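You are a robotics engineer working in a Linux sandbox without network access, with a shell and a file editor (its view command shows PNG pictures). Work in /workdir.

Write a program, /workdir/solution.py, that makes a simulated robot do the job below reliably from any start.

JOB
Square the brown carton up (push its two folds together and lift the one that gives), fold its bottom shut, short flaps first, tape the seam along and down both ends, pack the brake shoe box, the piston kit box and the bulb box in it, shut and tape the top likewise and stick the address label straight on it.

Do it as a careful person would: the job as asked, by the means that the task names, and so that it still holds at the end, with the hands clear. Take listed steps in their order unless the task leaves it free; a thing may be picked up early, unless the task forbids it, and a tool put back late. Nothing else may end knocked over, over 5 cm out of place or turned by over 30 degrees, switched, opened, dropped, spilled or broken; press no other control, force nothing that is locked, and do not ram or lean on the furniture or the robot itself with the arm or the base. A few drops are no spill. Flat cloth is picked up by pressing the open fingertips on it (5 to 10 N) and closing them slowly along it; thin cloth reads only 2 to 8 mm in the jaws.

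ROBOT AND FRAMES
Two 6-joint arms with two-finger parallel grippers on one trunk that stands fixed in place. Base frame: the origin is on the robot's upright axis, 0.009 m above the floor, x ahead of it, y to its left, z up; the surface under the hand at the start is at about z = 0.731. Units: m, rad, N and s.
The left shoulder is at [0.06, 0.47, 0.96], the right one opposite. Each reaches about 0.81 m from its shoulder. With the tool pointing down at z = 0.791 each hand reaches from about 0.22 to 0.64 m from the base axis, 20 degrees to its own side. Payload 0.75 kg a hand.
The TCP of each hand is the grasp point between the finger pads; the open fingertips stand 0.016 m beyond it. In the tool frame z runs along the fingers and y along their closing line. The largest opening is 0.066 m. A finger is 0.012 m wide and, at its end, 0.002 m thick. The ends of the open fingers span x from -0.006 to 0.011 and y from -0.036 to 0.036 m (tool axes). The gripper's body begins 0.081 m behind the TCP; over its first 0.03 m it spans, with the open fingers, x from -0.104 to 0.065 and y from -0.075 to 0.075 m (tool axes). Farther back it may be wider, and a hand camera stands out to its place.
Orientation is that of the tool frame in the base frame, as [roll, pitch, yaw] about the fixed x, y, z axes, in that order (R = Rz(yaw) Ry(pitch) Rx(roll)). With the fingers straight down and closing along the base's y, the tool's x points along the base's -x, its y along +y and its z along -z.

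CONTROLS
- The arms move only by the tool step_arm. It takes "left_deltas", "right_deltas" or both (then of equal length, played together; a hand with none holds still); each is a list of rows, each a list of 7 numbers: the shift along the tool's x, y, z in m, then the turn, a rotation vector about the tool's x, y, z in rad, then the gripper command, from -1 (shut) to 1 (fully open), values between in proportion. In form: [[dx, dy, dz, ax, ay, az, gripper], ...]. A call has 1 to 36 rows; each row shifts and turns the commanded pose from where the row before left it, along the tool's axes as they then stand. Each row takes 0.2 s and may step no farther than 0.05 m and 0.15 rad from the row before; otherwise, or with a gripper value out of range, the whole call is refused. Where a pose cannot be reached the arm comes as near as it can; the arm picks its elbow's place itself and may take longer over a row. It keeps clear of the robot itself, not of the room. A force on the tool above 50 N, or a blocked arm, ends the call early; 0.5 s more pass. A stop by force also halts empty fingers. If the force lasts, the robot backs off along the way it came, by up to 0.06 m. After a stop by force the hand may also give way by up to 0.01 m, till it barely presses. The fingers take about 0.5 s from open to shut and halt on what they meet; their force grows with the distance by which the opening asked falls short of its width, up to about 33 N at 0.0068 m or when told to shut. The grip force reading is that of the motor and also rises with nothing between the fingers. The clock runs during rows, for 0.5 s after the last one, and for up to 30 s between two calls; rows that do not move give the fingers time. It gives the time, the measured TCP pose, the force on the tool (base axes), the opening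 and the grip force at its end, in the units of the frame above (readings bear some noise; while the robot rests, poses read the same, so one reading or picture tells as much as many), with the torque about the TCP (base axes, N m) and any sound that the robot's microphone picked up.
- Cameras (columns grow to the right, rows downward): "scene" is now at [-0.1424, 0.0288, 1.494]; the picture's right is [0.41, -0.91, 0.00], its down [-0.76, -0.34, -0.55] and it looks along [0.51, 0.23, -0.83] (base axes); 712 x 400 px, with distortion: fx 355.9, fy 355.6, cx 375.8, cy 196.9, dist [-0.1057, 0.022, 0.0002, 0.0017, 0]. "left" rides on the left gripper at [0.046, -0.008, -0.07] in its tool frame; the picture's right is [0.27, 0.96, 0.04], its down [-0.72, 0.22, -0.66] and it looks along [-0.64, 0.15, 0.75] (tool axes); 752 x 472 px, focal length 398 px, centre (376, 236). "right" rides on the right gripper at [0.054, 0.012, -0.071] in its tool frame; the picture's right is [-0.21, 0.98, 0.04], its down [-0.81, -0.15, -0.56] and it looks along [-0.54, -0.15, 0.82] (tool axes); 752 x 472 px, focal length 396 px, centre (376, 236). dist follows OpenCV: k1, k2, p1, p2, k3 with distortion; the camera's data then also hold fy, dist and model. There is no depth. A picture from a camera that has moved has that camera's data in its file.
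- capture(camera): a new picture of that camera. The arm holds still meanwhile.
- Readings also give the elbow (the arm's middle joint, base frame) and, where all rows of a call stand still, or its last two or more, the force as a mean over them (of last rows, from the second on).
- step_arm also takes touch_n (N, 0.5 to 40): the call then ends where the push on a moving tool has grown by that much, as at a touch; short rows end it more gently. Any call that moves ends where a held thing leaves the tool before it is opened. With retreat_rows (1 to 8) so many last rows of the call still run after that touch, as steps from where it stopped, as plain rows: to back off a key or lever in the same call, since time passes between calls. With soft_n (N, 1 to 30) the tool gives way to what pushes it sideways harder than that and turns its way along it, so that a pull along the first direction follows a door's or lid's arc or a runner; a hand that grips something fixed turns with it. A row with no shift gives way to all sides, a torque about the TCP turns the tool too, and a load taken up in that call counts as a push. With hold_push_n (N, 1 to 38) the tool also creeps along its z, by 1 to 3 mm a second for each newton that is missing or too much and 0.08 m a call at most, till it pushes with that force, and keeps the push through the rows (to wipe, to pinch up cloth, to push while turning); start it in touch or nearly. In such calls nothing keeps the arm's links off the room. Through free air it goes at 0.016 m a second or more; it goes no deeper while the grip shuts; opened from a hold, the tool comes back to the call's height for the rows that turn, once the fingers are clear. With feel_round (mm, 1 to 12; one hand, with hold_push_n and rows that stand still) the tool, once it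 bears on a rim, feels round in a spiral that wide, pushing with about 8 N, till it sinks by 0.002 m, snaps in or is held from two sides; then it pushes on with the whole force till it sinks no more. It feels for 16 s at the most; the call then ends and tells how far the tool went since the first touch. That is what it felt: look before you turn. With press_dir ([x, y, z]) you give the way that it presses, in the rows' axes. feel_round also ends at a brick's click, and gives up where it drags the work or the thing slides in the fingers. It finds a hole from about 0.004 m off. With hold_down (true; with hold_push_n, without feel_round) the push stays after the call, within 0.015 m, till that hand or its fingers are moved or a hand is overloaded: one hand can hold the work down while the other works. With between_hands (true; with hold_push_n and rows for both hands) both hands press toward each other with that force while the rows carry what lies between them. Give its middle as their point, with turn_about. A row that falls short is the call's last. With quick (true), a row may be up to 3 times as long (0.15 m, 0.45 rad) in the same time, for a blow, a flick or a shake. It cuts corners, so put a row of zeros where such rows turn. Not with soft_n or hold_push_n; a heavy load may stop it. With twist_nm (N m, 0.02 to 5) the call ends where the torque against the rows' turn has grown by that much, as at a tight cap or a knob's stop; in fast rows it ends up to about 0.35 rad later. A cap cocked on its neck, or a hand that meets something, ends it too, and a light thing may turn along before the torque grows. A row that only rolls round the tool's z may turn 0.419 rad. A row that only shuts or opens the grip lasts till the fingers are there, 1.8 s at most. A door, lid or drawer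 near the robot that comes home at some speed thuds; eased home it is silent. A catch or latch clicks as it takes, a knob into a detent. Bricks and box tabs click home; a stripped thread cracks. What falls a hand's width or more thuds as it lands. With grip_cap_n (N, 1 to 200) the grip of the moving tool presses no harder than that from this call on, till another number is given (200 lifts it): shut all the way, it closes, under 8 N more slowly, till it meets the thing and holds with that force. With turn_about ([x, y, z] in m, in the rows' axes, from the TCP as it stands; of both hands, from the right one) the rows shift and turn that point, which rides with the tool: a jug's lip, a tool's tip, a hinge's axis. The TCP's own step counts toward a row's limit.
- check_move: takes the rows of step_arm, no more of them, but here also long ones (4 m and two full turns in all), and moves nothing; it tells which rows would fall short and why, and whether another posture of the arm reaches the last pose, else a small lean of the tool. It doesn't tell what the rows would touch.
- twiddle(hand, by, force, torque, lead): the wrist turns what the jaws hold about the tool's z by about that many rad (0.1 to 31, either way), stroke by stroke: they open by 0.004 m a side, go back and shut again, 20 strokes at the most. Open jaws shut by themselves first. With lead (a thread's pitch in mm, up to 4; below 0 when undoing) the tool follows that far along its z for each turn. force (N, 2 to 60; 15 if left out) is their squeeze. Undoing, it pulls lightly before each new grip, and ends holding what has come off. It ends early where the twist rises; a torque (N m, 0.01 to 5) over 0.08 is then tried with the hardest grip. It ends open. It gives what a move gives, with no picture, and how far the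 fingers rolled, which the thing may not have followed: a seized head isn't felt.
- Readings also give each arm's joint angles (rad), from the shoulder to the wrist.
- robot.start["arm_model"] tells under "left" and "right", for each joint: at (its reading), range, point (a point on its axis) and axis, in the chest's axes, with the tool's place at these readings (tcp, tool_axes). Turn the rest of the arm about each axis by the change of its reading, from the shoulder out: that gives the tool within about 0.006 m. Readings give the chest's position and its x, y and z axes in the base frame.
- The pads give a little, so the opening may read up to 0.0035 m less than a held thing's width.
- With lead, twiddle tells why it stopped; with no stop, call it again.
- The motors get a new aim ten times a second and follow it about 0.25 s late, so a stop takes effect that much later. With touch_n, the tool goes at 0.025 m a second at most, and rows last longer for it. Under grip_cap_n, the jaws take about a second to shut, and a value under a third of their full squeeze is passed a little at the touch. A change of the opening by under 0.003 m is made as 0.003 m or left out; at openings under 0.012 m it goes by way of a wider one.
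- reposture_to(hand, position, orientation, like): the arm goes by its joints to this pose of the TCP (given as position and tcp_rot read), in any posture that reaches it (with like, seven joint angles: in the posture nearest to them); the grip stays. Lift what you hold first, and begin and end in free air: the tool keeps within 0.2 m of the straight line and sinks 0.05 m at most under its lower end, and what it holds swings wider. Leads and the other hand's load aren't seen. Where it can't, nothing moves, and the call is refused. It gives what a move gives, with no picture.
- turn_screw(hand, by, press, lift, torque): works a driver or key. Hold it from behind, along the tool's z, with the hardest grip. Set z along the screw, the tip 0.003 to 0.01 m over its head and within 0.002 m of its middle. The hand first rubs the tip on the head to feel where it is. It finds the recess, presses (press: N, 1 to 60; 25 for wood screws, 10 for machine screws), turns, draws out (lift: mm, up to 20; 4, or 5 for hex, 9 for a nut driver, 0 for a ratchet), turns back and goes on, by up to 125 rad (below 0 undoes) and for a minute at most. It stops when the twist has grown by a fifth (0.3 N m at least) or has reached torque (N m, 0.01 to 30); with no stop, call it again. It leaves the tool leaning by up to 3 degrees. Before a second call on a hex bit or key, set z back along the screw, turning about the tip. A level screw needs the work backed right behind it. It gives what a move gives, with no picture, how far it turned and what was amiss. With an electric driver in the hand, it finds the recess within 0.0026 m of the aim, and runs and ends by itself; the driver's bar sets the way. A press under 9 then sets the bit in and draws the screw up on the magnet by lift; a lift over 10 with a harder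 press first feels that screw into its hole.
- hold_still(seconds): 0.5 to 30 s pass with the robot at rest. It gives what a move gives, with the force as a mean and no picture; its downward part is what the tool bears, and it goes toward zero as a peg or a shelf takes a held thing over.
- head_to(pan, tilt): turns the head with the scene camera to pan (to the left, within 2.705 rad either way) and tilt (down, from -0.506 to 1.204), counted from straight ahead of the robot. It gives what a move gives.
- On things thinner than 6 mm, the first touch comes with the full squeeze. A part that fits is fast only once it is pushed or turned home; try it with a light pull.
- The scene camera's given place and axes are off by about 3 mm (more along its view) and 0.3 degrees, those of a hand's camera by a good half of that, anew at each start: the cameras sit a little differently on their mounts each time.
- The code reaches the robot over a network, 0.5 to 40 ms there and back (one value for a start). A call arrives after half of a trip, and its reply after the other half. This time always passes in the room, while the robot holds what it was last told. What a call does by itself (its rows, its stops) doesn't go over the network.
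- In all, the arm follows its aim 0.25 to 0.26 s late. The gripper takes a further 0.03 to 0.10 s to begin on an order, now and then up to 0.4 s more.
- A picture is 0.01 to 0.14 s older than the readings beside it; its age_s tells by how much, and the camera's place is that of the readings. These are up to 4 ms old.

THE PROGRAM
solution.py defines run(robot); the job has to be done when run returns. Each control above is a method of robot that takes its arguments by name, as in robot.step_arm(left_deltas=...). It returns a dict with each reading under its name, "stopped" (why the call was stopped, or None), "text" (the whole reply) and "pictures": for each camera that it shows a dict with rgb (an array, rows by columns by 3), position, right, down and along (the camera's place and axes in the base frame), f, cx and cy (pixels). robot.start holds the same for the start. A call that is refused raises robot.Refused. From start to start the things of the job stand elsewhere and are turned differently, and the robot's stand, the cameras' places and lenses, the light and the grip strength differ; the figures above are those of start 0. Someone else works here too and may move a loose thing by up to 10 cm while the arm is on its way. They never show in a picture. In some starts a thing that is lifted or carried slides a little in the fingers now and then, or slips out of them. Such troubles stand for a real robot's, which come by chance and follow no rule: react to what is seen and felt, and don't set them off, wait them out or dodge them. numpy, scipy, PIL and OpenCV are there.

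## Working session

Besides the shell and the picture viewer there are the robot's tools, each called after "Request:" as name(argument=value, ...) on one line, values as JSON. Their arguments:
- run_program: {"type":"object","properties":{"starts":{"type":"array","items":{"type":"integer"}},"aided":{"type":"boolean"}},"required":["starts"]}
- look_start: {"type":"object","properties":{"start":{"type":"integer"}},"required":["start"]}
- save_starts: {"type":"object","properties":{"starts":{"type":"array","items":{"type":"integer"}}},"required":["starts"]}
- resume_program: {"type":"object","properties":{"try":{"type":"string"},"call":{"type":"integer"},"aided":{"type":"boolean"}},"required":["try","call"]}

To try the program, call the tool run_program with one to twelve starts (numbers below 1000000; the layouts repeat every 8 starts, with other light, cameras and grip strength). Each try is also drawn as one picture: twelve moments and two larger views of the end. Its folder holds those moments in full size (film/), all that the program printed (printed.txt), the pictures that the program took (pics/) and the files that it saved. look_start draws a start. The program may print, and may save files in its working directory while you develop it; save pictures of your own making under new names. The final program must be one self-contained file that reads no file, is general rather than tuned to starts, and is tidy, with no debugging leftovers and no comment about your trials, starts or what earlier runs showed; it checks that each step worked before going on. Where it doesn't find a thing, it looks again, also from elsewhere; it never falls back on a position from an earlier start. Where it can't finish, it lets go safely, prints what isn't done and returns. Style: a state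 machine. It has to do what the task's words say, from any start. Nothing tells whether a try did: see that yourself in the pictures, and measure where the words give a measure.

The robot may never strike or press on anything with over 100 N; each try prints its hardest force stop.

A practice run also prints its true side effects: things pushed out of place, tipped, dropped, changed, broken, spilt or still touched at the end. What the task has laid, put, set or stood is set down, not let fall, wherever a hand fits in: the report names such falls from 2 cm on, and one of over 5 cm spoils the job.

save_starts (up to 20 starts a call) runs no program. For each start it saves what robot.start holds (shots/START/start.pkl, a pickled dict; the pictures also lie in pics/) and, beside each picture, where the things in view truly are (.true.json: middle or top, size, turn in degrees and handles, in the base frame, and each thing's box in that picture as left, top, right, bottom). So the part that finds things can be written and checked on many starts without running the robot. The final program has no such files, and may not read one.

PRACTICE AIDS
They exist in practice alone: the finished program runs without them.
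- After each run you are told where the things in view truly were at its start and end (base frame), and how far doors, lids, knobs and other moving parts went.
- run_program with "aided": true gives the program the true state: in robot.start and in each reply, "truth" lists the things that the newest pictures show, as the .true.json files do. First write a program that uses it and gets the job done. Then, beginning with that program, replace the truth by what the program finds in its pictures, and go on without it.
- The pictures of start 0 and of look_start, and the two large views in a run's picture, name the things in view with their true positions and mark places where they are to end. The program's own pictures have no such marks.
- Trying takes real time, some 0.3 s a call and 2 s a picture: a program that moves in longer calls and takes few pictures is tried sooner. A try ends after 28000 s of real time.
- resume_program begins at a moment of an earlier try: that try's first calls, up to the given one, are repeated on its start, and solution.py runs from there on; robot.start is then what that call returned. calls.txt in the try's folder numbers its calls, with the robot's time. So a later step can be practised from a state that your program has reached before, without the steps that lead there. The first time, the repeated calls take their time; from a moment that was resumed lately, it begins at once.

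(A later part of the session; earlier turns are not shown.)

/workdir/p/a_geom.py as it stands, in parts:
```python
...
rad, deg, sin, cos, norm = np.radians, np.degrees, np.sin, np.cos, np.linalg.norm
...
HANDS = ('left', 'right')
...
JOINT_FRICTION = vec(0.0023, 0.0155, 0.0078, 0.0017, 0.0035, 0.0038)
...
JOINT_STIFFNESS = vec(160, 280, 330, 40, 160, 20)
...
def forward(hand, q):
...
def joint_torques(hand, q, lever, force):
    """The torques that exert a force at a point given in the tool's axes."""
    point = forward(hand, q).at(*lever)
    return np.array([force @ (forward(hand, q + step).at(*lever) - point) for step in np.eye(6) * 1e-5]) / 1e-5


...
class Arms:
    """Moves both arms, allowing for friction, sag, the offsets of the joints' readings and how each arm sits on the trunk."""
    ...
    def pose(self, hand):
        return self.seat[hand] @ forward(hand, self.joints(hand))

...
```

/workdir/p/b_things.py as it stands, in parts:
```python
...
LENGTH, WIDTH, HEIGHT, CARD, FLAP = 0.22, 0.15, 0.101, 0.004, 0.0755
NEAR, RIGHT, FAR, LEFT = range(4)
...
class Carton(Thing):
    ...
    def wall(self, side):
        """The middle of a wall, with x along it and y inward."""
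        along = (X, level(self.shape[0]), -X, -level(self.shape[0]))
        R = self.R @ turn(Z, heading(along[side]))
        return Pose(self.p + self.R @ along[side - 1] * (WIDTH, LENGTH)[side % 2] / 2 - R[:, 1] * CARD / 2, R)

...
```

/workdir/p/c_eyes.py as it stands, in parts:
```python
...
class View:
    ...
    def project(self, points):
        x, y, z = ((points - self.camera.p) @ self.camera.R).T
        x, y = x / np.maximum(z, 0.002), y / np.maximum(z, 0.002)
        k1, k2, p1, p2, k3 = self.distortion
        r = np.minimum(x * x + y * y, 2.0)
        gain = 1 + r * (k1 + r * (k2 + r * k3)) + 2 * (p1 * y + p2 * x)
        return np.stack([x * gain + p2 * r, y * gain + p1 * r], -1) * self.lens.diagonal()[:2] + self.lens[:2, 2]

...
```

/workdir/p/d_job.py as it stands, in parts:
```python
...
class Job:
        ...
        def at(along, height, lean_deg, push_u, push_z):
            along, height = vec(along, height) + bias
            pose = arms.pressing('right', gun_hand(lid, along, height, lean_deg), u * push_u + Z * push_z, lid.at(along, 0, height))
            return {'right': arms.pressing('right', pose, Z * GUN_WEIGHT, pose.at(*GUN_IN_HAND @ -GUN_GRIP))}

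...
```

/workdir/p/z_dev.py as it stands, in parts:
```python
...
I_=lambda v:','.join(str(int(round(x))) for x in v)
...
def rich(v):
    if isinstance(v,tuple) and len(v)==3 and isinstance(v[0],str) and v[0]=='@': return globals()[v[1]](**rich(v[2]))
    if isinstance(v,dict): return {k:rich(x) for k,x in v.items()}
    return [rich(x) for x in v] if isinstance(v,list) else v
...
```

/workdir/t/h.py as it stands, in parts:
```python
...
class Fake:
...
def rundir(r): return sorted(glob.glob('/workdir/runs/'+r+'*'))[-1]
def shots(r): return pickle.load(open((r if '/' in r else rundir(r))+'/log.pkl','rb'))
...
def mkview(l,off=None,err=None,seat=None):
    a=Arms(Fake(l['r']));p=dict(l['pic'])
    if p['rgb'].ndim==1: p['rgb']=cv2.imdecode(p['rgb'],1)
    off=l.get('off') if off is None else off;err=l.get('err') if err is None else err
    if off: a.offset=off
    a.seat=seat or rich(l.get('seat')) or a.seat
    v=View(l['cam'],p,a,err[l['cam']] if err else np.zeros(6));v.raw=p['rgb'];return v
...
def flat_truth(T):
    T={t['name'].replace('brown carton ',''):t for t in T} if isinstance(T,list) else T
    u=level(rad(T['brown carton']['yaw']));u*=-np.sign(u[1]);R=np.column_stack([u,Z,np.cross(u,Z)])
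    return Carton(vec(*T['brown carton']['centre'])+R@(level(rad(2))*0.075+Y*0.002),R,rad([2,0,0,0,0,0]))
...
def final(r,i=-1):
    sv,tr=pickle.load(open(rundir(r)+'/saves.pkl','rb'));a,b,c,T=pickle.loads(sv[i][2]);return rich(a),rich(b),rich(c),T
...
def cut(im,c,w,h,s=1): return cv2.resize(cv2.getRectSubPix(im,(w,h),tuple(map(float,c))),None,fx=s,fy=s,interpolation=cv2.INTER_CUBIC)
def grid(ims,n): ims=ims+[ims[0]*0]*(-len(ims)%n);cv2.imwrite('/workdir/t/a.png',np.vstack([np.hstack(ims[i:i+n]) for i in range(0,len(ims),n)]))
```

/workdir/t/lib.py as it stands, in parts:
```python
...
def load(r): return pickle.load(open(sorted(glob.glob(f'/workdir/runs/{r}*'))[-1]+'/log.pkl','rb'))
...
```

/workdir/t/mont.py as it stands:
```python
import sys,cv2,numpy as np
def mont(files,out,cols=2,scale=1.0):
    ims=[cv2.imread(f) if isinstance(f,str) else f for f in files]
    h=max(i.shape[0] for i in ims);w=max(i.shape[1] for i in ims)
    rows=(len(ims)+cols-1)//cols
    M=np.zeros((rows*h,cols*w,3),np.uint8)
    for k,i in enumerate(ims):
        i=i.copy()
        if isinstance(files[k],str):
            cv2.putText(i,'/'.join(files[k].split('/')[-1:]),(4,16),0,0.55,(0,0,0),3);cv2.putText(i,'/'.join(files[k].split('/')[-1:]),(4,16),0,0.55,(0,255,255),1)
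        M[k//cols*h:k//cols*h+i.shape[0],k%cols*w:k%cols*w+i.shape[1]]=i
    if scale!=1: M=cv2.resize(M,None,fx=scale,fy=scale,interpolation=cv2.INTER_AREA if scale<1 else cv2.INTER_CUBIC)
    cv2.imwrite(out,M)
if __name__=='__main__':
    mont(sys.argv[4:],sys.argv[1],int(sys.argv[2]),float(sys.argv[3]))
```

```bash
cd /workdir && for s in 10 12 15; do echo "--- $s"; ./LD 077_start$s | cut -c1-200 | grep -v '^  File\|^    \|^, line' | tail -n +7 | head -24; done
```

```text
--- 10
== 1 square call 41 t=70
  [18] look carto(443,-122,739,-93) by(0,0,0) 2,0,-1,1,1,1 0.98 l(1,0,1) w66 r(0,0,-1) w66 | sq2
{'left': (0, 0.053), 'right': (0.018, 0.02)}
  [19] up l(-3,-2,-4) w53 r(-7,37,9) w20 | sq12
  [20] 96 l(-1,-6,9) w53 r(-6,5,-8) w19 | sq90 bro(439,-73,736)-92/1
  [21] 145 l(3,0,3) w53 r(-12,10,-25) w21 | sq135 tf4 tl2 bro(442,-74,738)-91/4
== 2 stand call 61 t=123
  [22] look carto(448,-89,810,-90) by(4,7,3) 82,0,1,1,0,2 0.89 l(0,0,0) w53 r(-1,0,-1) w20 | sq82 bro(444,-75,735)-90/0
  [23] lifted l(-5,-10,13) w43 r(-5,12,6) w43 | bro(445,-75,752)-90/3
  [24] moved l(-1,-4,1) w43 r(-12,15,0) w43 | bro(314,-99,889)-65/92
== 3 fold_short call 77 t=161
  [25] look carto(388,-75,858,-65) by(3,0,1) 77,-1,1,2,0,1 0.92 l(-1,0,-1) w43 r(0,1,0) w43 | sq78 bro(309,-90,860)-65/90
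  [26] 0 l(-1,1,-2) w0 r(-1,2,0) w0 | bl2
  [27] 35 l(-4,-4,-3) w0 r(-8,11,-2) w0 | bb-2 bf-3 bl28 br25 tb2 bro(314,-95,860)-64/90
  [28] 55 l(-1,-1,-5) w0 r(-8,7,-2) w0 | sq89 bl50 br50 bro(313,-95,859)-74/90
  [29] 70 l(-2,-1,-4) w0 r(-8,7,-2) w0 | sq93 bl65 br66 tb5 tf10 bro(314,-94,859)-80/90
  [30] 100 l(-6,-4,-22) w0 r(-21,8,-19) w0 | bl73 br73 tb10 tf5 bro(322,-93,860)-80/90
  [31] 142 l(-3,11,-50) w0 r(-16,-6,-47) w0 | bl75 br76 tb8 tf7 bro(318,-93,860)-80/90
  [32] 65 l(-1,-1,2) w0 r(-2,1,-1) w0 | bl54 br57 bro(315,-89,858)-83/88
== 4 fold_long call 96 t=187
  [33] look carto(407,-86,858,-84) by(20,-11,-19) 89,-3,68,-1,68,2 0.86 l(0,0,1) w0 r(0,0,0) w0 | sq90 bl42 br43 bro(328,-91,860)-84/90
  [34] held l(2,5,-5) w3 r(6,-10,-8) w64 | sq92 bl33 br85 tb3 bro(330,-106,862)-82/90
  [35] 44 l(-5,-1,-18) w18 | sq88 bb5 bro(316,-109,860)-75/90
  STOP 110 stopped in row 10 (left hand): the arm was blocked (hand on something outside); the commanded pose is now the measured one
--- 12
== 1 square call 42 t=70
  [18] look carto(422,-176,753,-83) by(0,0,0) 2,0,-1,1,2,0 1.00 l(1,0,0) w66 r(1,-1,-1) w66 | sq2 bro(413,-99,747)-83/0
{'left': (0, 0.053), 'right': (0.018, 0.02)}
  [19] up l(-3,-2,-3) w52 r(-11,33,1) w21 | sq16 bro(413,-92,747)-82/0
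  [20] 96 l(-2,-5,10) w53 r(-5,2,-5) w20 | sq91 bro(415,-129,747)-83/0
  [21] 145 l(0,0,2) w53 r(-8,-1,-19) w21 | sq135 bro(419,-116,747)-82/0
== 2 stand call 62 t=124
  [22] look carto(419,-113,825,-82) by(0,37,1) 82,1,2,-3,-1,1 0.91 l(0,0,0) w53 r(-1,-1,-1) w20 | sq81 bro(418,-99,747)-82/0
  [23] lifted l(-3,-8,13) w43 r(-6,12,3) w43 | sq79 bro(422,-100,767)-82/3
  [24] moved l(-4,-5,2) w43 r(-12,14,1) w43 | sq85 bro(310,-111,898)-66/91
== 3 fold_short call 78 t=160
  [25] look carto(377,-85,872,-66) by(2,0,-1) 84,-1,1,2,-6,0 0.85 l(1,0,-1) w43 r(-1,-1,-2) w43 | bro(304,-106,872)-66/90
  [26] 0 l(0,-1,0) w0 r(0,0,2) w0 | 
  [27] 35 l(0,0,-1) w0 r(-1,1,1) w0 | sq50 bl4 br4 bro(326,-99,872)-33/90
  [28] 55 l(1,0,0) w0 r(0,-1,2) w0 | sq55 bl2 bro(364,-129,875)-19/91
  [29] 70 l(1,0,-1) w0 r(0,-1,2) w0 | bro(377,-132,872)-17/90
  [30] 100 l(-2,-1,-6) w0 r(-2,-3,-7) w0 | bro(384,-131,872)-17/90
  [31] 142 l(-5,-1,-15) w0 r(-6,-2,-16) w0 | sq51 bf3 tf-4 bro(389,-128,872)-17/90
  [32] 65 l(0,1,2) w0 r(-1,-1,0) w0 | sq60 bro(400,-147,872)-18/90
== 4 fold_long call 97 t=185
  [33] look carto(491,-108,872,-19) by(113,-23,48) 69,-10,79,6,65,2 0.42 l(2,0,-1) w0 r(-1,-1,-1) w0 | 
", line 996, in fold_long
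<run_path>.Trouble: the right hand cannot reach [ 0.477 -0.093  1.055]

--- 15
== 1 square call 38 t=68
  [16] look carto(432,-177,738,-104) by(0,0,0) 2,2,0,1,2,1 0.96 l(0,0,1) w66 r(1,1,1) w66 | sq2
{'left': (0, 0.053), 'right': (-0.01, 0.036)}
  [17] up l(-22,-20,-3) w53 r(2,13,7) w36 | sq13
  [18] 96 l(-13,-19,14) w53 r(-8,11,-4) w36 | sq87 bro(449,-114,744)-106/5
  [19] 145 l(-1,0,5) w53 r(-2,0,0) w36 | sq28 bro(452,-60,756)-106/11
== 2 stand call 58 t=121
  [20] look carto(456,-89,808,-112) by(18,63,-8) 77,0,12,1,4,0 0.45 l(0,1,0) w53 r(0,2,-1) w36 | 
  [21] lifted l(2,-1,7) w43 r(1,0,2) w43 | 
  [22] moved l(-1,-1,-1) w43 r(-2,0,0) w43 | 
== 3 fold_short call 74 t=160
  [23] look carto(386,-160,858,-103) by(1,-45,-40) 88,8,13,9,3,0 0.42 l(-1,0,-1) w43 r(0,0,1) w43 | 
, [self.seat[hand].inverse() @ pose for pose in target])
<run_path>.Trouble: the left hand cannot reach [ 0.418 -0.081  0.895]
```

```bash
cd /workdir && grep -n "def square" -A48 old/p075/d_job.py | head -130; ls runs | tail -30; for r in 066 065 064 063; do ls -d runs/$r*; done
```

```text
58:    def square(self):
59-        arms, carton = self.arms, self.look()
60-        u, foot = carton.R[:, 0], carton.wall(NEAR).at(0, -CARD / 2, 0)
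61-
62-        def left(height, out, tilt_deg=20):
63-            return fingertips(foot - u * (LENGTH / 2 + out) + Z * height, axes(dipped(u, 90 - tilt_deg), -u), 0.053, x=-0.004)
64-
65-        def right(height, out, tilt_deg=25):
66-            return fingertips(foot + u * (LENGTH / 2 + WIDTH + out) + Z * height, axes(dipped(-u, 90 - tilt_deg), u), 0.053, x=-0.002)
67-
68-        def opened(angle):
69-            shift = np.interp(angle, [24, 70], [-0.01, 0.08])
70-            radius = WIDTH - np.interp(angle, [12, 24, 60, 80, 95, 120], [0.036, 0.014, 0.004, 0.002, 0.004, 0.002])
71-            height = CARD + radius * sin(rad(angle)) + np.interp(angle, [12, 50], [0.02, 0])
72-            give = np.interp(angle, [12, 24, 50, 80, 96], [-0.004, 0, 0.003, 0.002, 0.008])
73-            return {'left': left(np.interp(angle, [12, 24, 50, 96], [0.002, 0.012, 0.012, 0.03]), give - shift, np.interp(angle, [40, 96], [20, 56])),
74-                    'right': right(height, shift + radius * cos(rad(angle)) - WIDTH, np.interp(angle, [20, 60, 90, 135], [25, 30, 25, 15]))}
75-
76-        arms.swing(left=left(0.06, 0.01), right=right(0.06, 0.012))
77-        arms.line(0.01, left(0.015, 0.008), right(0.02, 0.008))
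78-        arms.settle(*HANDS)
79-        arms.line(0.005, left(0.002, 0.006), right(0.011, 0.006))
80-        arms.settle('right')
81-        height = 0.011
82-        for out in (-0.004, -0.012, -0.02, -0.03, -0.04, -0.048):
83-            arms.line(0.005, right=right(height, out))
84-            height += 0.7 * (right(0.011, out).p - arms.pose('right').p)[2]
85-        arms.line(0.005, right=right(0.045, -0.048))
86-        note('up')  #D
87-        arms.sweep(lambda s: opened(12 + 84 * s), 35)
88-        note('96')  #D
89-        arms.line(0.01, left(0.05, -0.04, 56))
90-        arms.line(0.025, left(0.2, 0.15, 40))
91-        arms.sweep(lambda s: {'right': opened(96 + 49 * s)['right']}, 20)
92-        note('145')  #D
93-        arms.line(0.008, right=arms.pose('right').moved(Z * 0.09 + u * 0.05), rest=6)
94-        arms.line(0.025, right=right(0.25, 0.1, 40))
95-        return 'stand'
96-
97-    def work_place(self):
98-        return vec(0.395, -0.09, self.eyes.table), rad(-63)
99-
100-    def stand(self):
101-        self.carry(*self.work_place(), STANDING, (0, -90), ((15, 15), (-8, -13)), (0.023, 0.012))
102-        return 'fold_short'
103-
104-    def carry(self, place, new_yaw, height, rolls, dips, above):
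105-        """Takes the carton between both hands, turns it and sets it down with its middle at that height.
106-
059_start0
059_start3
060_start3
061_start3
062_start3
063_start3
064_start3
065_start3
066_start3
067_start3
068_start3
069_start3
070_start3
071_start3
072_start3
073_start3
074_start3
075_start3
076_start0
076_start1
076_start2
076_start3
076_start4
076_start5
076_start6
076_start7
077_start10
077_start12
077_start15
077_start9
runs/066_start3
runs/065_start3
runs/064_start3
runs/063_start3
```

```bash
cd /workdir && python3 t/v.py -r 077_start12 -i=27,28,29,30 -c 230,40,330,260 -s 2 -n 2
```

```text
(no output)
```

View /workdir/t/a.png

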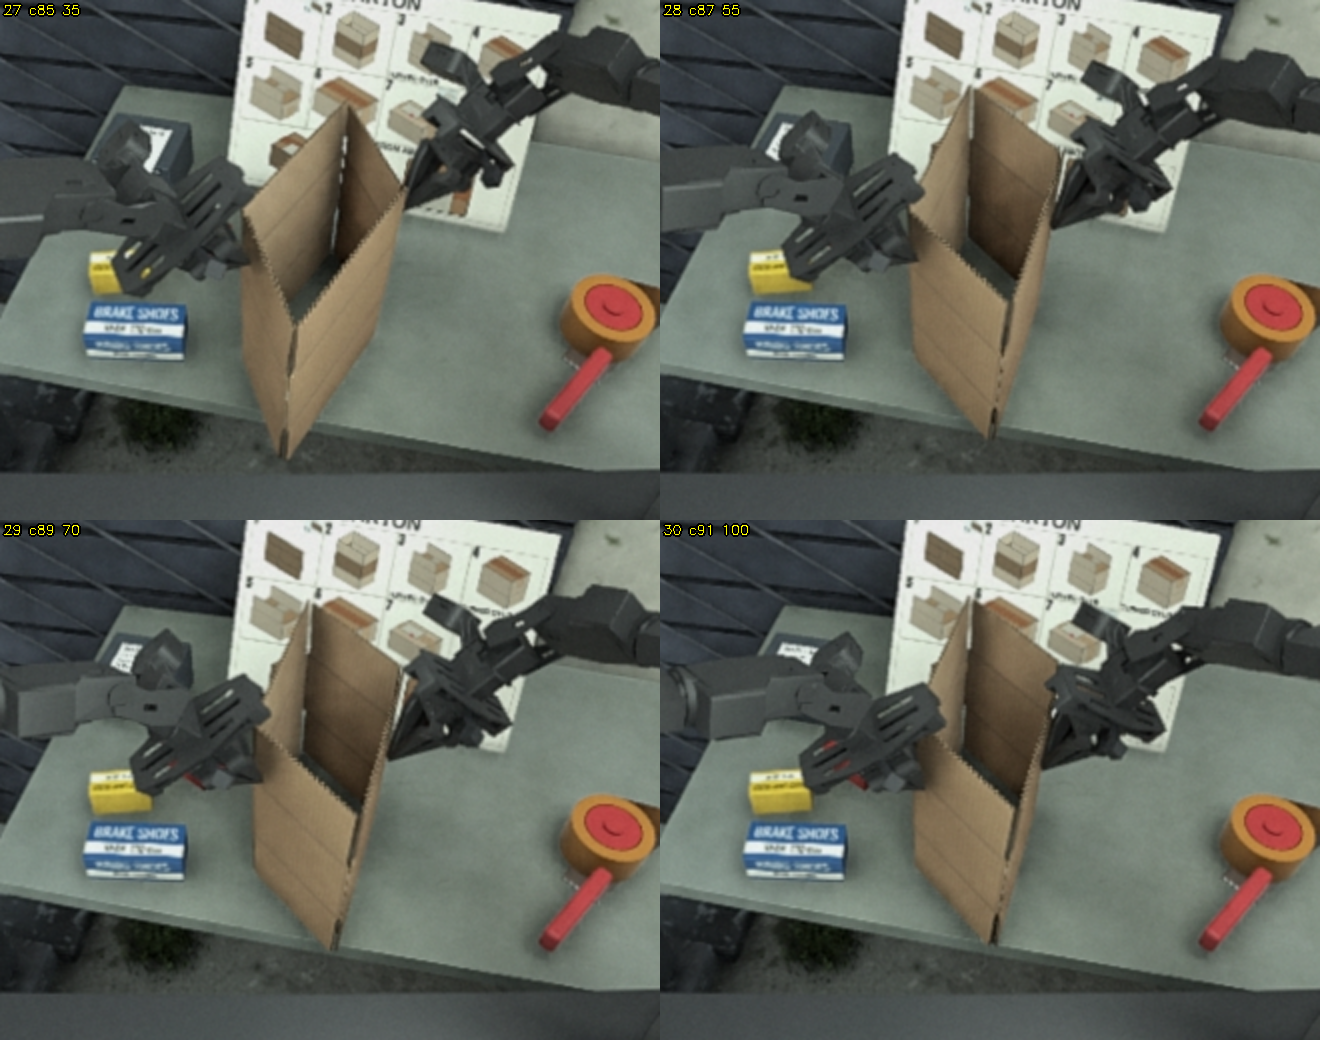

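```bash
cd /workdir && python3 t/v.py -r 077_start10 -i=28,29,30,31 -c 260,60,270,200 -s 2.4 -n 2; for r in 048 050 073; do echo $r; ./LD $r | grep -A9 "fold_short" | cut -c1-150 | tail -9; done
```

```text
048
  [10] look l(1,1,0) w43 r(0,2,2) w43 | 
  [11] in l(-18,4,-52) w0 r(-12,-9,-47) w0 | sq84 bb-13 bf-10 bl67 br71 tb13 tf-9 bro(328,-106,858)-62/90
== 4 fold_long call 52 t=98
  [12] look l(1,3,-6) w0 r(1,4,2) w0 | sq86 br37 bro(316,-119,859)-63/90
  [13] pinch l(2,1,1) w3 r(0,0,0) w66 | bb-6 bl37 bro(312,-118,873)-62/95
  [14] held r(2,-5,-8) w65 | sq94 bf-4 bl30 br64 tb11 bro(332,-143,866)-59/93
  [15] 42 l(-11,-5,-17) w16 | sq89 bb4 tf5 bro(327,-148,859)-53/89
  STOP 66 stopped in row 7 (left hand): the arm was blocked; the commanded pose is now the measured one
  [16] 90 l(0,0,0) w23 r(1,5,1) w66 | tf9 bro(319,-163,858)-50/87
050
  [0] look | sq82 bro(311,-107,859)-63/90
  [1] 0 l(-1,-1,0) w0 r(0,1,-1) w0 | tb2
  [2] 35 l(-1,-4,-1) w0 r(-7,11,2) w0 | bf-2 bl29 br23
  [3] 55 l(4,0,-1) w0 r(-8,10,0) w0 | sq86 bl53 br44 bro(310,-107,859)-67/90
  [4] 70 l(5,3,-3) w0 r(-8,8,-3) w0 | bl69 br58 bro(308,-105,859)-70/90
  [5] 100 l(5,5,-7) w0 r(-6,3,-8) w0 | sq88 bl92 br89
  [6] 142 l(4,5,-5) w0 r(-2,-6,-10) w0 | bl134 br128
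  [7] 65 l(1,2,1) w0 r(0,-1,-1) w0 | bl70 br67 bro(306,-104,859)-70/90
  [8] look l(3,4,-4) w0 r(2,2,3) w0 | 
073
  [33] look l(1,1,3) w43 r(0,-1,3) w43 | 
  [34] 0 l(1,-1,-1) w0 r(0,0,-1) w0 | 
  [35] 35 l(2,-2,0) w0 r(-6,8,-4) w0 | tl33 tr21
  [36] 55 l(-2,-4,-2) w0 r(-4,7,-7) w0 | tl52 tr43
  [37] 70 l(-4,-5,-2) w0 r(-3,4,-9) w0 | tl66 tr58
  [38] 100 l(-5,-2,-8) w0 r(-1,1,-7) w0 | tl92 tr93
  [39] 130 l(-4,2,-9) w0 r(1,-3,-8) w0 | tl121 tr118
  [40] 65 l(-1,-1,1) w0 r(2,-1,-2) w0 | tl63 tr61
  [41] look l(2,-1,-1) w0 r(1,1,1) w0 | 
```

View /workdir/t/a.png

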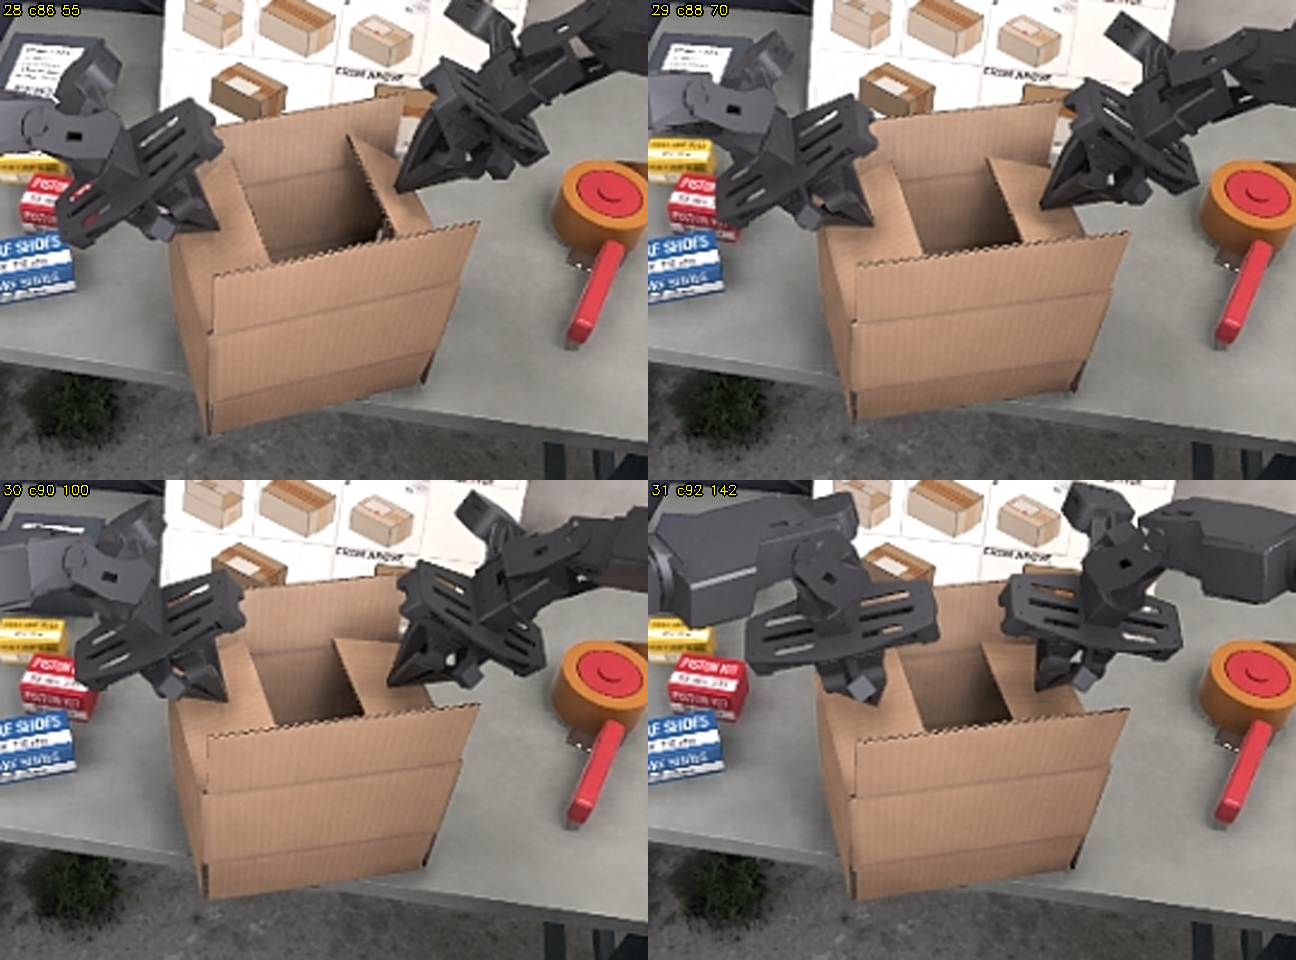

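```bash
cd /workdir && cat > t/f1.py <<'E'
from h import *
def force(h,aim,r):
    q=np.delete(r[h+'_joint angles'],2);e=aim-q
    J=np.array([joint_torques(h,q,(0,0,.016),f) for f in np.eye(3)]).T/JOINT_STIFFNESS[:,None]
    W=1/JOINT_FRICTION
    return np.linalg.lstsq(J*W[:,None],e*W,rcond=None)[0],e
for r in sys.argv[2:]:
    sv,tr=pickle.load(open(rundir(r)+'/saves.pkl','rb'));print(r)
    c=final(r,1)[0]['carton'];u=c.R[:,0];B=np.array([u,np.cross(Z,u),Z])
    for n,st,H,rep in tr:
        if st==sys.argv[1]: print(n,*[f"{h[0]} F({I_(B@force(h,H[h][0],rep)[0])}) e({I_(force(h,H[h][0],rep)[1]*1000)})" for h in HANDS if norm(force(h,H[h][0],rep)[0])>2.5]) if any(norm(force(h,H[h][0],rep)[0])>2.5 for h in HANDS) else 0
E
cd t && python3 f1.py square 077_start9 077_start12 077_start15; cd ..; python3 t/v.py -r 077_start15 -i=17,18,19 -c 200,40,400,260 -s 1.4 -n 3
```

```text
077_start9
46 l F(6,1,-11) e(1,-2,5,-2,-5,8)
47 l F(4,-5,30) e(0,8,-6,25,-5,-19)
48 l F(4,-5,30) e(0,8,-6,25,-5,-18)
49 l F(2,-5,33) e(0,8,-6,25,-3,-18) r F(-3,2,-4) e(7,-1,-2,4,-2,-2)
50 l F(2,-5,33) e(0,8,-6,25,-3,-18) r F(-8,2,-11) e(23,-1,-2,9,-2,3)
51 l F(3,-4,30) e(0,8,-6,23,-3,-19) r F(-12,-1,-9) e(37,-1,3,24,5,15)
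52 l F(3,-4,30) e(0,8,-8,23,-3,-23) r F(-17,2,-16) e(54,0,3,35,3,25)
53 l F(3,-5,28) e(2,8,-8,23,-3,-25) r F(-22,4,-26) e(69,1,0,37,0,38)
54 l F(3,-4,25) e(2,8,-8,21,-3,-25) r F(-20,6,-19) e(58,-9,8,46,-4,27)
56 l F(-36,-7,16) e(4,-11,-6,-22,-3,30) r F(-11,1,-14) e(35,12,6,20,0,10)
58 r F(-1,-4,-1) e(6,10,6,1,5,0)
59 l F(-10,-2,7) e(-1,3,-2,-5,6,9) r F(-1,-4,-1) e(6,10,6,1,5,0)
60 l F(-4,-2,1) e(1,5,-2,-5,4,9) r F(-9,8,-18) e(13,39,11,1,-9,-1)
62 l F(-4,-2,1) e(1,5,-2,-5,4,9) r F(-2,4,-1) e(-1,-15,8,0,-6,2)
63 l F(-4,-2,1) e(1,5,-2,-5,4,9)
64 r F(0,0,-4) e(4,3,-3,-3,0,1)
077_start12
44 l F(4,1,-6) e(4,0,6,1,-4,2)
45 l F(5,2,-4) e(1,5,3,3,-6,2) r F(-1,3,0) e(1,0,-4,9,-4,-8)
46 l F(5,2,-4) e(1,5,3,3,-6,2) r F(-1,3,-4) e(2,-2,7,4,-4,2)
47 l F(5,3,-5) e(1,5,3,2,-6,1) r F(-4,-1,-2) e(11,-2,-2,7,3,2)
48 l F(5,3,-5) e(1,5,3,2,-6,1) r F(-10,1,-10) e(27,-4,-2,17,2,-3)
49 l F(5,3,-5) e(1,5,1,2,-6,1) r F(-17,1,-15) e(46,-6,-1,30,5,5)
50 l F(6,2,-7) e(3,5,1,2,-6,1) r F(-24,1,-20) e(64,-7,-1,43,8,12)
51 l F(6,2,-6) e(3,5,1,3,-6,-1) r F(-30,0,-26) e(81,-5,0,49,12,8)
52 l F(6,2,-8) e(5,5,1,3,-6,-6) r F(-25,2,-23) e(67,2,8,47,6,10)
54 l F(-1,-3,0) e(9,-16,-1,1,2,8) r F(-4,1,-6) e(8,5,11,2,-1,1)
56 l F(-6,-3,4) e(0,-7,0,-4,5,7) r F(-3,1,-6) e(7,5,13,2,-1,-1)
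57 l F(-5,-4,7) e(-2,-2,-3,4,6,5) r F(-3,1,-6) e(7,5,13,2,-1,-1)
58 l F(-5,-4,7) e(-2,-2,-3,4,6,5) r F(-8,6,-19) e(10,29,16,-1,-7,2)
60 l F(-5,-4,7) e(-2,-2,-3,4,6,5) r F(-1,4,2) e(-4,-9,9,3,-7,-2)
61 l F(-5,-4,7) e(-2,-2,-3,4,6,5) r F(1,-2,5) e(-4,3,1,7,4,-3)
62 l F(-1,-2,1) e(-1,0,-2,1,3,-2)
077_start15
40 r F(2,-3,7) e(-1,-6,-4,0,4,4)
41 l F(3,5,-1) e(-1,2,11,4,-8,2) r F(1,0,8) e(-2,-9,-1,4,0,-7)
42 l F(3,5,-1) e(-1,2,11,4,-8,2)
43 l F(5,4,-4) e(6,2,11,9,-8,2) r F(0,-4,-4) e(6,-9,1,-8,3,12)
44 l F(7,4,-6) e(13,2,11,14,-8,5) r F(-3,-6,10) e(12,-10,1,8,11,-2)
45 l F(10,4,-11) e(24,2,11,20,-8,9) r F(-12,-1,-3) e(21,-10,-2,19,6,-6)
46 l F(11,4,-14) e(31,2,13,25,-8,12) r F(-19,0,-13) e(35,-12,-3,25,6,1)
47 l F(14,5,-18) e(38,2,13,30,-10,16) r F(-25,2,-16) e(43,-14,-5,38,5,4)
48 l F(15,7,-21) e(40,2,13,30,-12,16) r F(-15,-2,-14) e(30,-13,-8,19,3,12)
50 l F(12,2,-12) e(35,-20,-1,11,-4,19) r F(-16,1,-30) e(29,9,3,11,-4,-3)
52 r F(-5,2,-7) e(4,0,7,3,-4,1)
53 l F(1,3,0) e(0,-15,12,6,-5,-5) r F(-3,2,-3) e(1,-5,7,3,-4,1)
54 l F(1,3,0) e(0,-15,12,6,-5,-5) r F(2,-2,5) e(1,-3,5,5,3,3)
56 l F(1,3,0) e(0,-15,12,6,-5,-5) r F(3,-2,2) e(1,-5,-1,-2,5,5)
57 l F(1,3,0) e(0,-15,12,6,-5,-5) r F(2,-2,4) e(-2,-9,4,3,2,6)
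58 l F(0,2,-3) e(0,-4,4,-3,-4,1) r F(2,-2,7) e(10,6,-3,-6,4,9)
```

View /workdir/t/a.png

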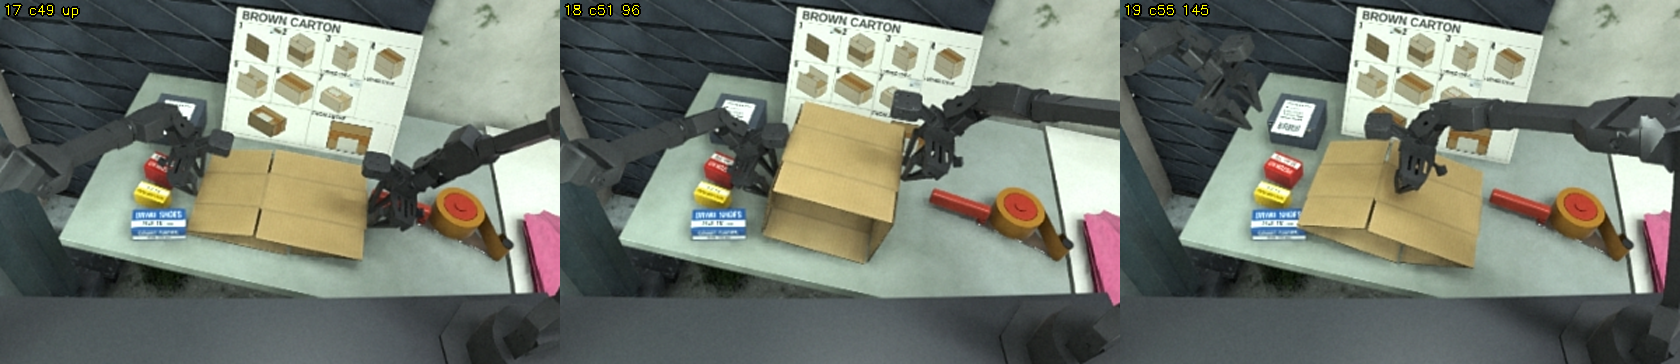

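```bash
cd /workdir && cat old/p075/c_dev_eyes.py | head -40; cat > t/f2.py <<'E'
from h import *
ims=[]
for r,i in (('077_start15',18),('077_start9',22)):
    l=shots(r)[i];v=mkview(l);a=Arms(Fake(l['r']));a.offset=l['off'];a.seat=rich(l['seat'])
    c=rich(l['job'])['carton'];u=c.R[:,0];foot=c.wall(NEAR).at(0,-CARD/2,0);B=np.array([u,np.cross(Z,u),Z])
    T={t['name']:t for t in l['truth']};print({k:v for k,v in T['brown carton'].items() if k not in('box',)})
    T0={t['name']:t for t in shots(r)[i-2]['truth']}
    for h in HANDS: print(h,I_(B@(a.pose(h).at(-.004,0,.016)-foot)*1000))
    ims.append(cut(v.raw[...,::-1].copy(),v.project(foot+u*.03+Z*.12),260,170,3))
grid(ims,2)
E
cd t; python3 f2.py
```

```text
class Eyes:
    def __init__(s,robot,arms): s.robot=robot;s.arms=arms;s.table=0.7327
    def carton(s,guess=None):
        note('look');T=SPY.T;f=T['brown carton'];o=vec(*f['centre']);u=level(rad(f['yaw']));u*=-np.sign(u[1])
        sq=[rad(180-t['now'] if 'back' in n else t['now']) for n,t in list(SPY.seen.items())+list(T.items()) if 'wall' in n][0]
        if f['tilt']<45:
            R=np.column_stack([u,Z,np.cross(u,Z)]);return Carton(o+R@(level(sq)*0.075+Y*0.002),R,sq,OPEN,OPEN)
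        if f['tilt']>135:
            R=np.column_stack([u,-Z,np.cross(u,-Z)]);return Carton(o+R@(level(sq)*0.075+Y*0.002),R,sq,SHUT,OPEN)
        w=np.cross(Z,u);R=np.column_stack([u,w,Z]);up=SPY.job.upright;k=-1 if up else 1
        if up: sq=np.pi-sq
        names=['back','right','front','left'] if up else ['front','right','back','left']
        return Carton(o+k*R@(level(sq)*0.075+Y*0.002),R,sq,rad([T.get(f"{n} {'top' if up else 'bottom'} flap",{}).get('now',0) for n in names]),SHUT if up else OPEN)
    def thing(s,n):
        t=SPY.T[n];return Pose(vec(*t['centre']),turn(Z,rad(t['yaw'])))
    def box(s,n):
        t=SPY.T[n];return Box(n,vec(*t['centre']),turn(Z,rad(t['yaw'])),vec(*t['size']))
    def label(s):
        note('look');return s.thing('address label')
    def gun(s):
        note('look');return s.thing('red tape gun') if 'red tape gun' in SPY.T else Pose(vec(0.512,-0.348,0.762),turn(Z,rad(-6)))


{'name': 'brown carton', 'centre': [0.449, -0.114, 0.744], 'size': [0.22, 0.101, 0.004], 'yaw': -106.0, 'tilt': 5, 'foot_top_z': [0.733, 0.755]}
left -99,8,22
right 142,0,154
{'name': 'brown carton', 'centre': [0.375, -0.017, 0.761], 'size': [0.22, 0.101, 0.004], 'yaw': -65.0, 'tilt': 6, 'foot_top_z': [0.748, 0.774]}
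left -37,1,30
right 198,8,156
```

View /workdir/t/a.png

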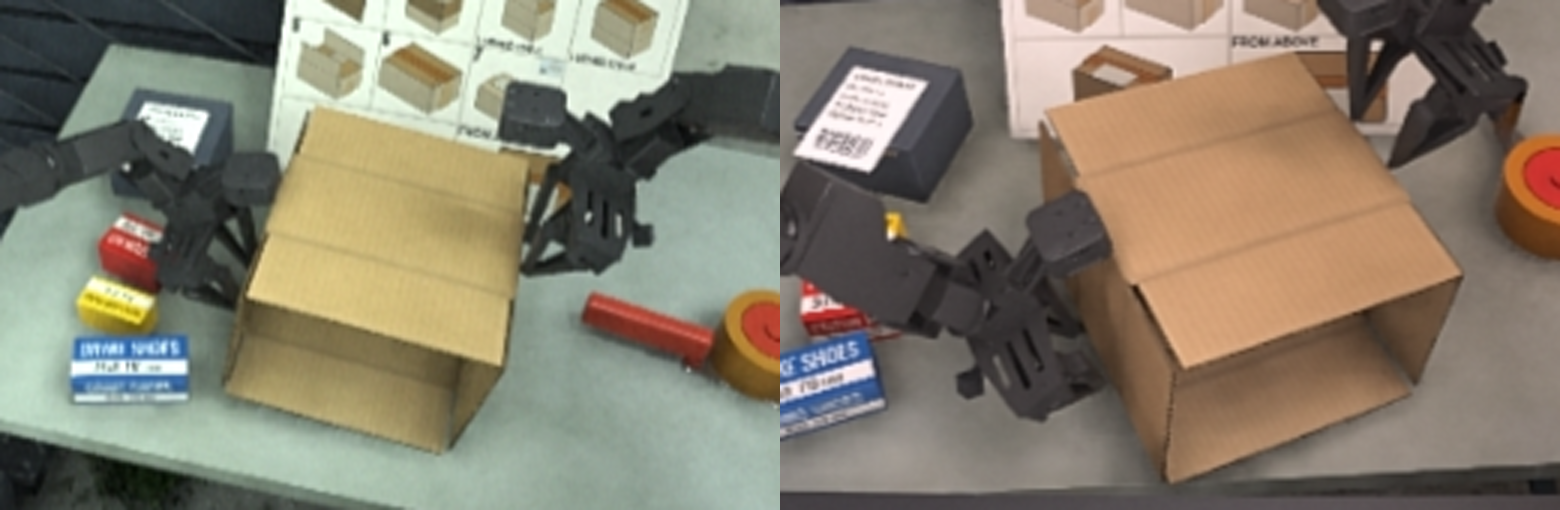

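```bash
cd /workdir && cat > t/f1.py <<'E'
from h import *
for r in sys.argv[2:]:
    sv,tr=pickle.load(open(rundir(r)+'/saves.pkl','rb'));print(r)
    k=[s[0] for s in sv].index(sys.argv[1]);J,A=final(r,k)[:2];c=J['carton'];u=c.R[:,0];B=np.array([u,np.cross(Z,u),Z]);foot=c.wall(NEAR).at(0,-CARD/2,0)
    for n,st,H,rep in tr:
        a=Arms(Fake(rep));a.offset=A['offset'];a.seat=A['seat']
        if st==sys.argv[1]: print(n,*[f"{h[0]} aim({I_(B@((a.seat[h]@forward(h,H[h][0]+a.offset[h])).at(-.004,0,.016)-foot)*1000)}) is({I_(B@(a.pose(h).at(-.004,0,.016)-foot)*1000)}) F({I_(B@rep[h+'_force'])})" for h in HANDS])
E
cd t && python3 f1.py square 077_start9 077_start12 077_start15 | awk 'NR%18>=1 && NR%18<=15 || /start/' | cut -c1-130
```

```text
077_start9
46 l aim(-115,0,80) is(-114,0,81) F(1,1,4) r aim(263,0,81) is(264,-1,81) F(0,-11,1)
47 l aim(-115,0,2) is(-117,0,3) F(-2,2,12) r aim(263,0,12) is(263,1,12) F(1,2,3)
48 l aim(-115,0,2) is(-117,0,3) F(-2,1,12) r aim(254,0,12) is(255,-1,11) F(-1,-4,2)
49 l aim(-115,0,2) is(-117,0,4) F(-2,1,13) r aim(246,0,13) is(250,-1,12) F(3,2,-2)
50 l aim(-115,0,2) is(-117,0,4) F(-2,2,14) r aim(238,0,13) is(250,1,11) F(9,-2,-1)
51 l aim(-115,0,2) is(-117,0,4) F(-3,3,16) r aim(228,0,13) is(250,5,12) F(14,-4,-1)
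52 l aim(-115,0,2) is(-118,0,3) F(-5,2,18) r aim(218,0,13) is(249,6,11) F(18,-10,2)
53 l aim(-115,0,2) is(-118,1,3) F(-5,1,16) r aim(210,0,13) is(249,6,11) F(22,-9,8)
54 l aim(-115,0,2) is(-118,1,3) F(-5,2,18) r aim(210,0,46) is(245,6,40) F(19,-1,-3)
56 l aim(-33,0,36) is(-37,1,30) F(0,0,-6) r aim(178,0,150) is(198,8,156) F(14,-7,11)
58 l aim(-65,0,60) is(-67,-1,57) F(9,1,-4) r aim(178,0,150) is(181,5,157) F(3,-4,6)
59 l aim(-260,0,200) is(-259,0,201) F(7,4,0) r aim(178,0,150) is(181,5,157) F(2,-3,7)
60 l aim(-260,0,200) is(-260,0,201) F(8,3,0) r aim(72,0,89) is(76,9,114) F(13,-13,20)
62 l aim(-260,0,200) is(-260,0,201) F(8,4,0) r aim(126,9,204) is(125,9,199) F(0,-2,-5)
077_start12
44 l aim(-115,0,80) is(-115,2,81) F(-11,-7,1) r aim(263,19,81) is(263,19,80) F(1,1,4)
45 l aim(-115,0,2) is(-115,1,5) F(2,2,7) r aim(263,19,12) is(264,16,11) F(1,-2,4)
46 l aim(-115,0,2) is(-115,1,5) F(2,2,7) r aim(254,19,12) is(255,20,12) F(-1,-7,3)
47 l aim(-115,0,2) is(-115,1,6) F(0,2,9) r aim(246,19,11) is(252,18,10) F(4,3,2)
48 l aim(-115,0,2) is(-115,1,6) F(0,2,10) r aim(238,19,13) is(251,18,10) F(12,5,-3)
49 l aim(-115,0,2) is(-115,1,5) F(-2,1,11) r aim(228,19,14) is(251,19,10) F(18,4,-4)
50 l aim(-115,0,2) is(-116,2,5) F(-4,-1,13) r aim(218,19,16) is(250,20,10) F(25,3,-4)
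51 l aim(-115,0,2) is(-116,2,5) F(-4,0,13) r aim(210,19,17) is(251,24,11) F(28,-1,-4)
52 l aim(-115,0,2) is(-116,3,5) F(-3,1,12) r aim(210,19,46) is(245,26,45) F(25,0,-2)
54 l aim(-78,0,36) is(-83,3,26) F(7,7,-6) r aim(133,18,150) is(136,23,155) F(4,-6,5)
56 l aim(-110,0,60) is(-110,0,56) F(10,7,-6) r aim(133,18,150) is(135,24,156) F(4,-5,5)
57 l aim(-260,0,200) is(-260,0,198) F(6,7,-2) r aim(133,18,150) is(135,24,156) F(3,-6,5)
58 l aim(-260,0,200) is(-260,0,198) F(8,8,-3) r aim(27,18,89) is(27,27,108) F(10,-9,18)
60 l aim(-260,0,200) is(-260,0,198) F(8,7,-2) r aim(77,27,198) is(75,27,196) F(-1,0,-5)
61 l aim(-260,0,200) is(-260,0,198) F(7,7,-1) r aim(358,19,251) is(358,19,252) F(-5,-9,-1)
077_start15
41 l aim(-115,-1,2) is(-114,1,6) F(-6,-12,4) r aim(263,-9,12) is(264,-12,9) F(2,-5,4)
42 l aim(-115,-1,2) is(-114,1,6) F(-6,-12,3) r aim(254,-9,12) is(254,-11,9) F(-1,2,3)
43 l aim(-115,-1,2) is(-119,4,6) F(-8,-11,3) r aim(246,-9,14) is(248,-8,11) F(5,1,-4)
44 l aim(-115,-1,2) is(-123,6,6) F(-11,-11,5) r aim(238,-9,14) is(244,-7,10) F(10,-6,3)
45 l aim(-115,-1,2) is(-130,11,5) F(-13,-11,8) r aim(228,-9,15) is(237,-7,11) F(17,-6,3)
46 l aim(-115,-1,2) is(-134,14,6) F(-16,-10,9) r aim(218,-9,16) is(232,-5,10) F(22,-6,5)
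47 l aim(-115,-1,2) is(-139,16,5) F(-17,-8,10) r aim(210,-9,17) is(228,-5,10) F(27,-6,5)
48 l aim(-115,-1,2) is(-140,16,5) F(-16,-7,9) r aim(210,-9,46) is(223,-8,39) F(16,0,-5)
50 l aim(-78,-1,36) is(-99,8,22) F(-3,17,-7) r aim(133,-10,150) is(142,1,154) F(21,-6,10)
52 l aim(-110,-1,60) is(-115,-2,48) F(7,16,-5) r aim(133,-10,150) is(133,-7,152) F(7,-4,4)
53 l aim(-260,-1,200) is(-260,0,195) F(0,0,-5) r aim(133,-10,150) is(132,-8,150) F(5,-4,2)
54 l aim(-260,-1,200) is(-260,0,195) F(0,1,-5) r aim(27,-10,89) is(26,-8,90) F(8,-5,3)
56 l aim(-260,-1,200) is(-260,0,195) F(1,0,-5) r aim(76,-8,180) is(76,-7,177) F(-9,6,-2)
57 l aim(-260,-1,200) is(-260,0,195) F(1,2,-6) r aim(358,-9,251) is(359,-8,249) F(-2,-6,-3)
58 l aim(-412,-224,372) is(-411,-224,372) F(2,9,3) r aim(267,-52,372) is(268,-52,373) F(0,0,-5)
```

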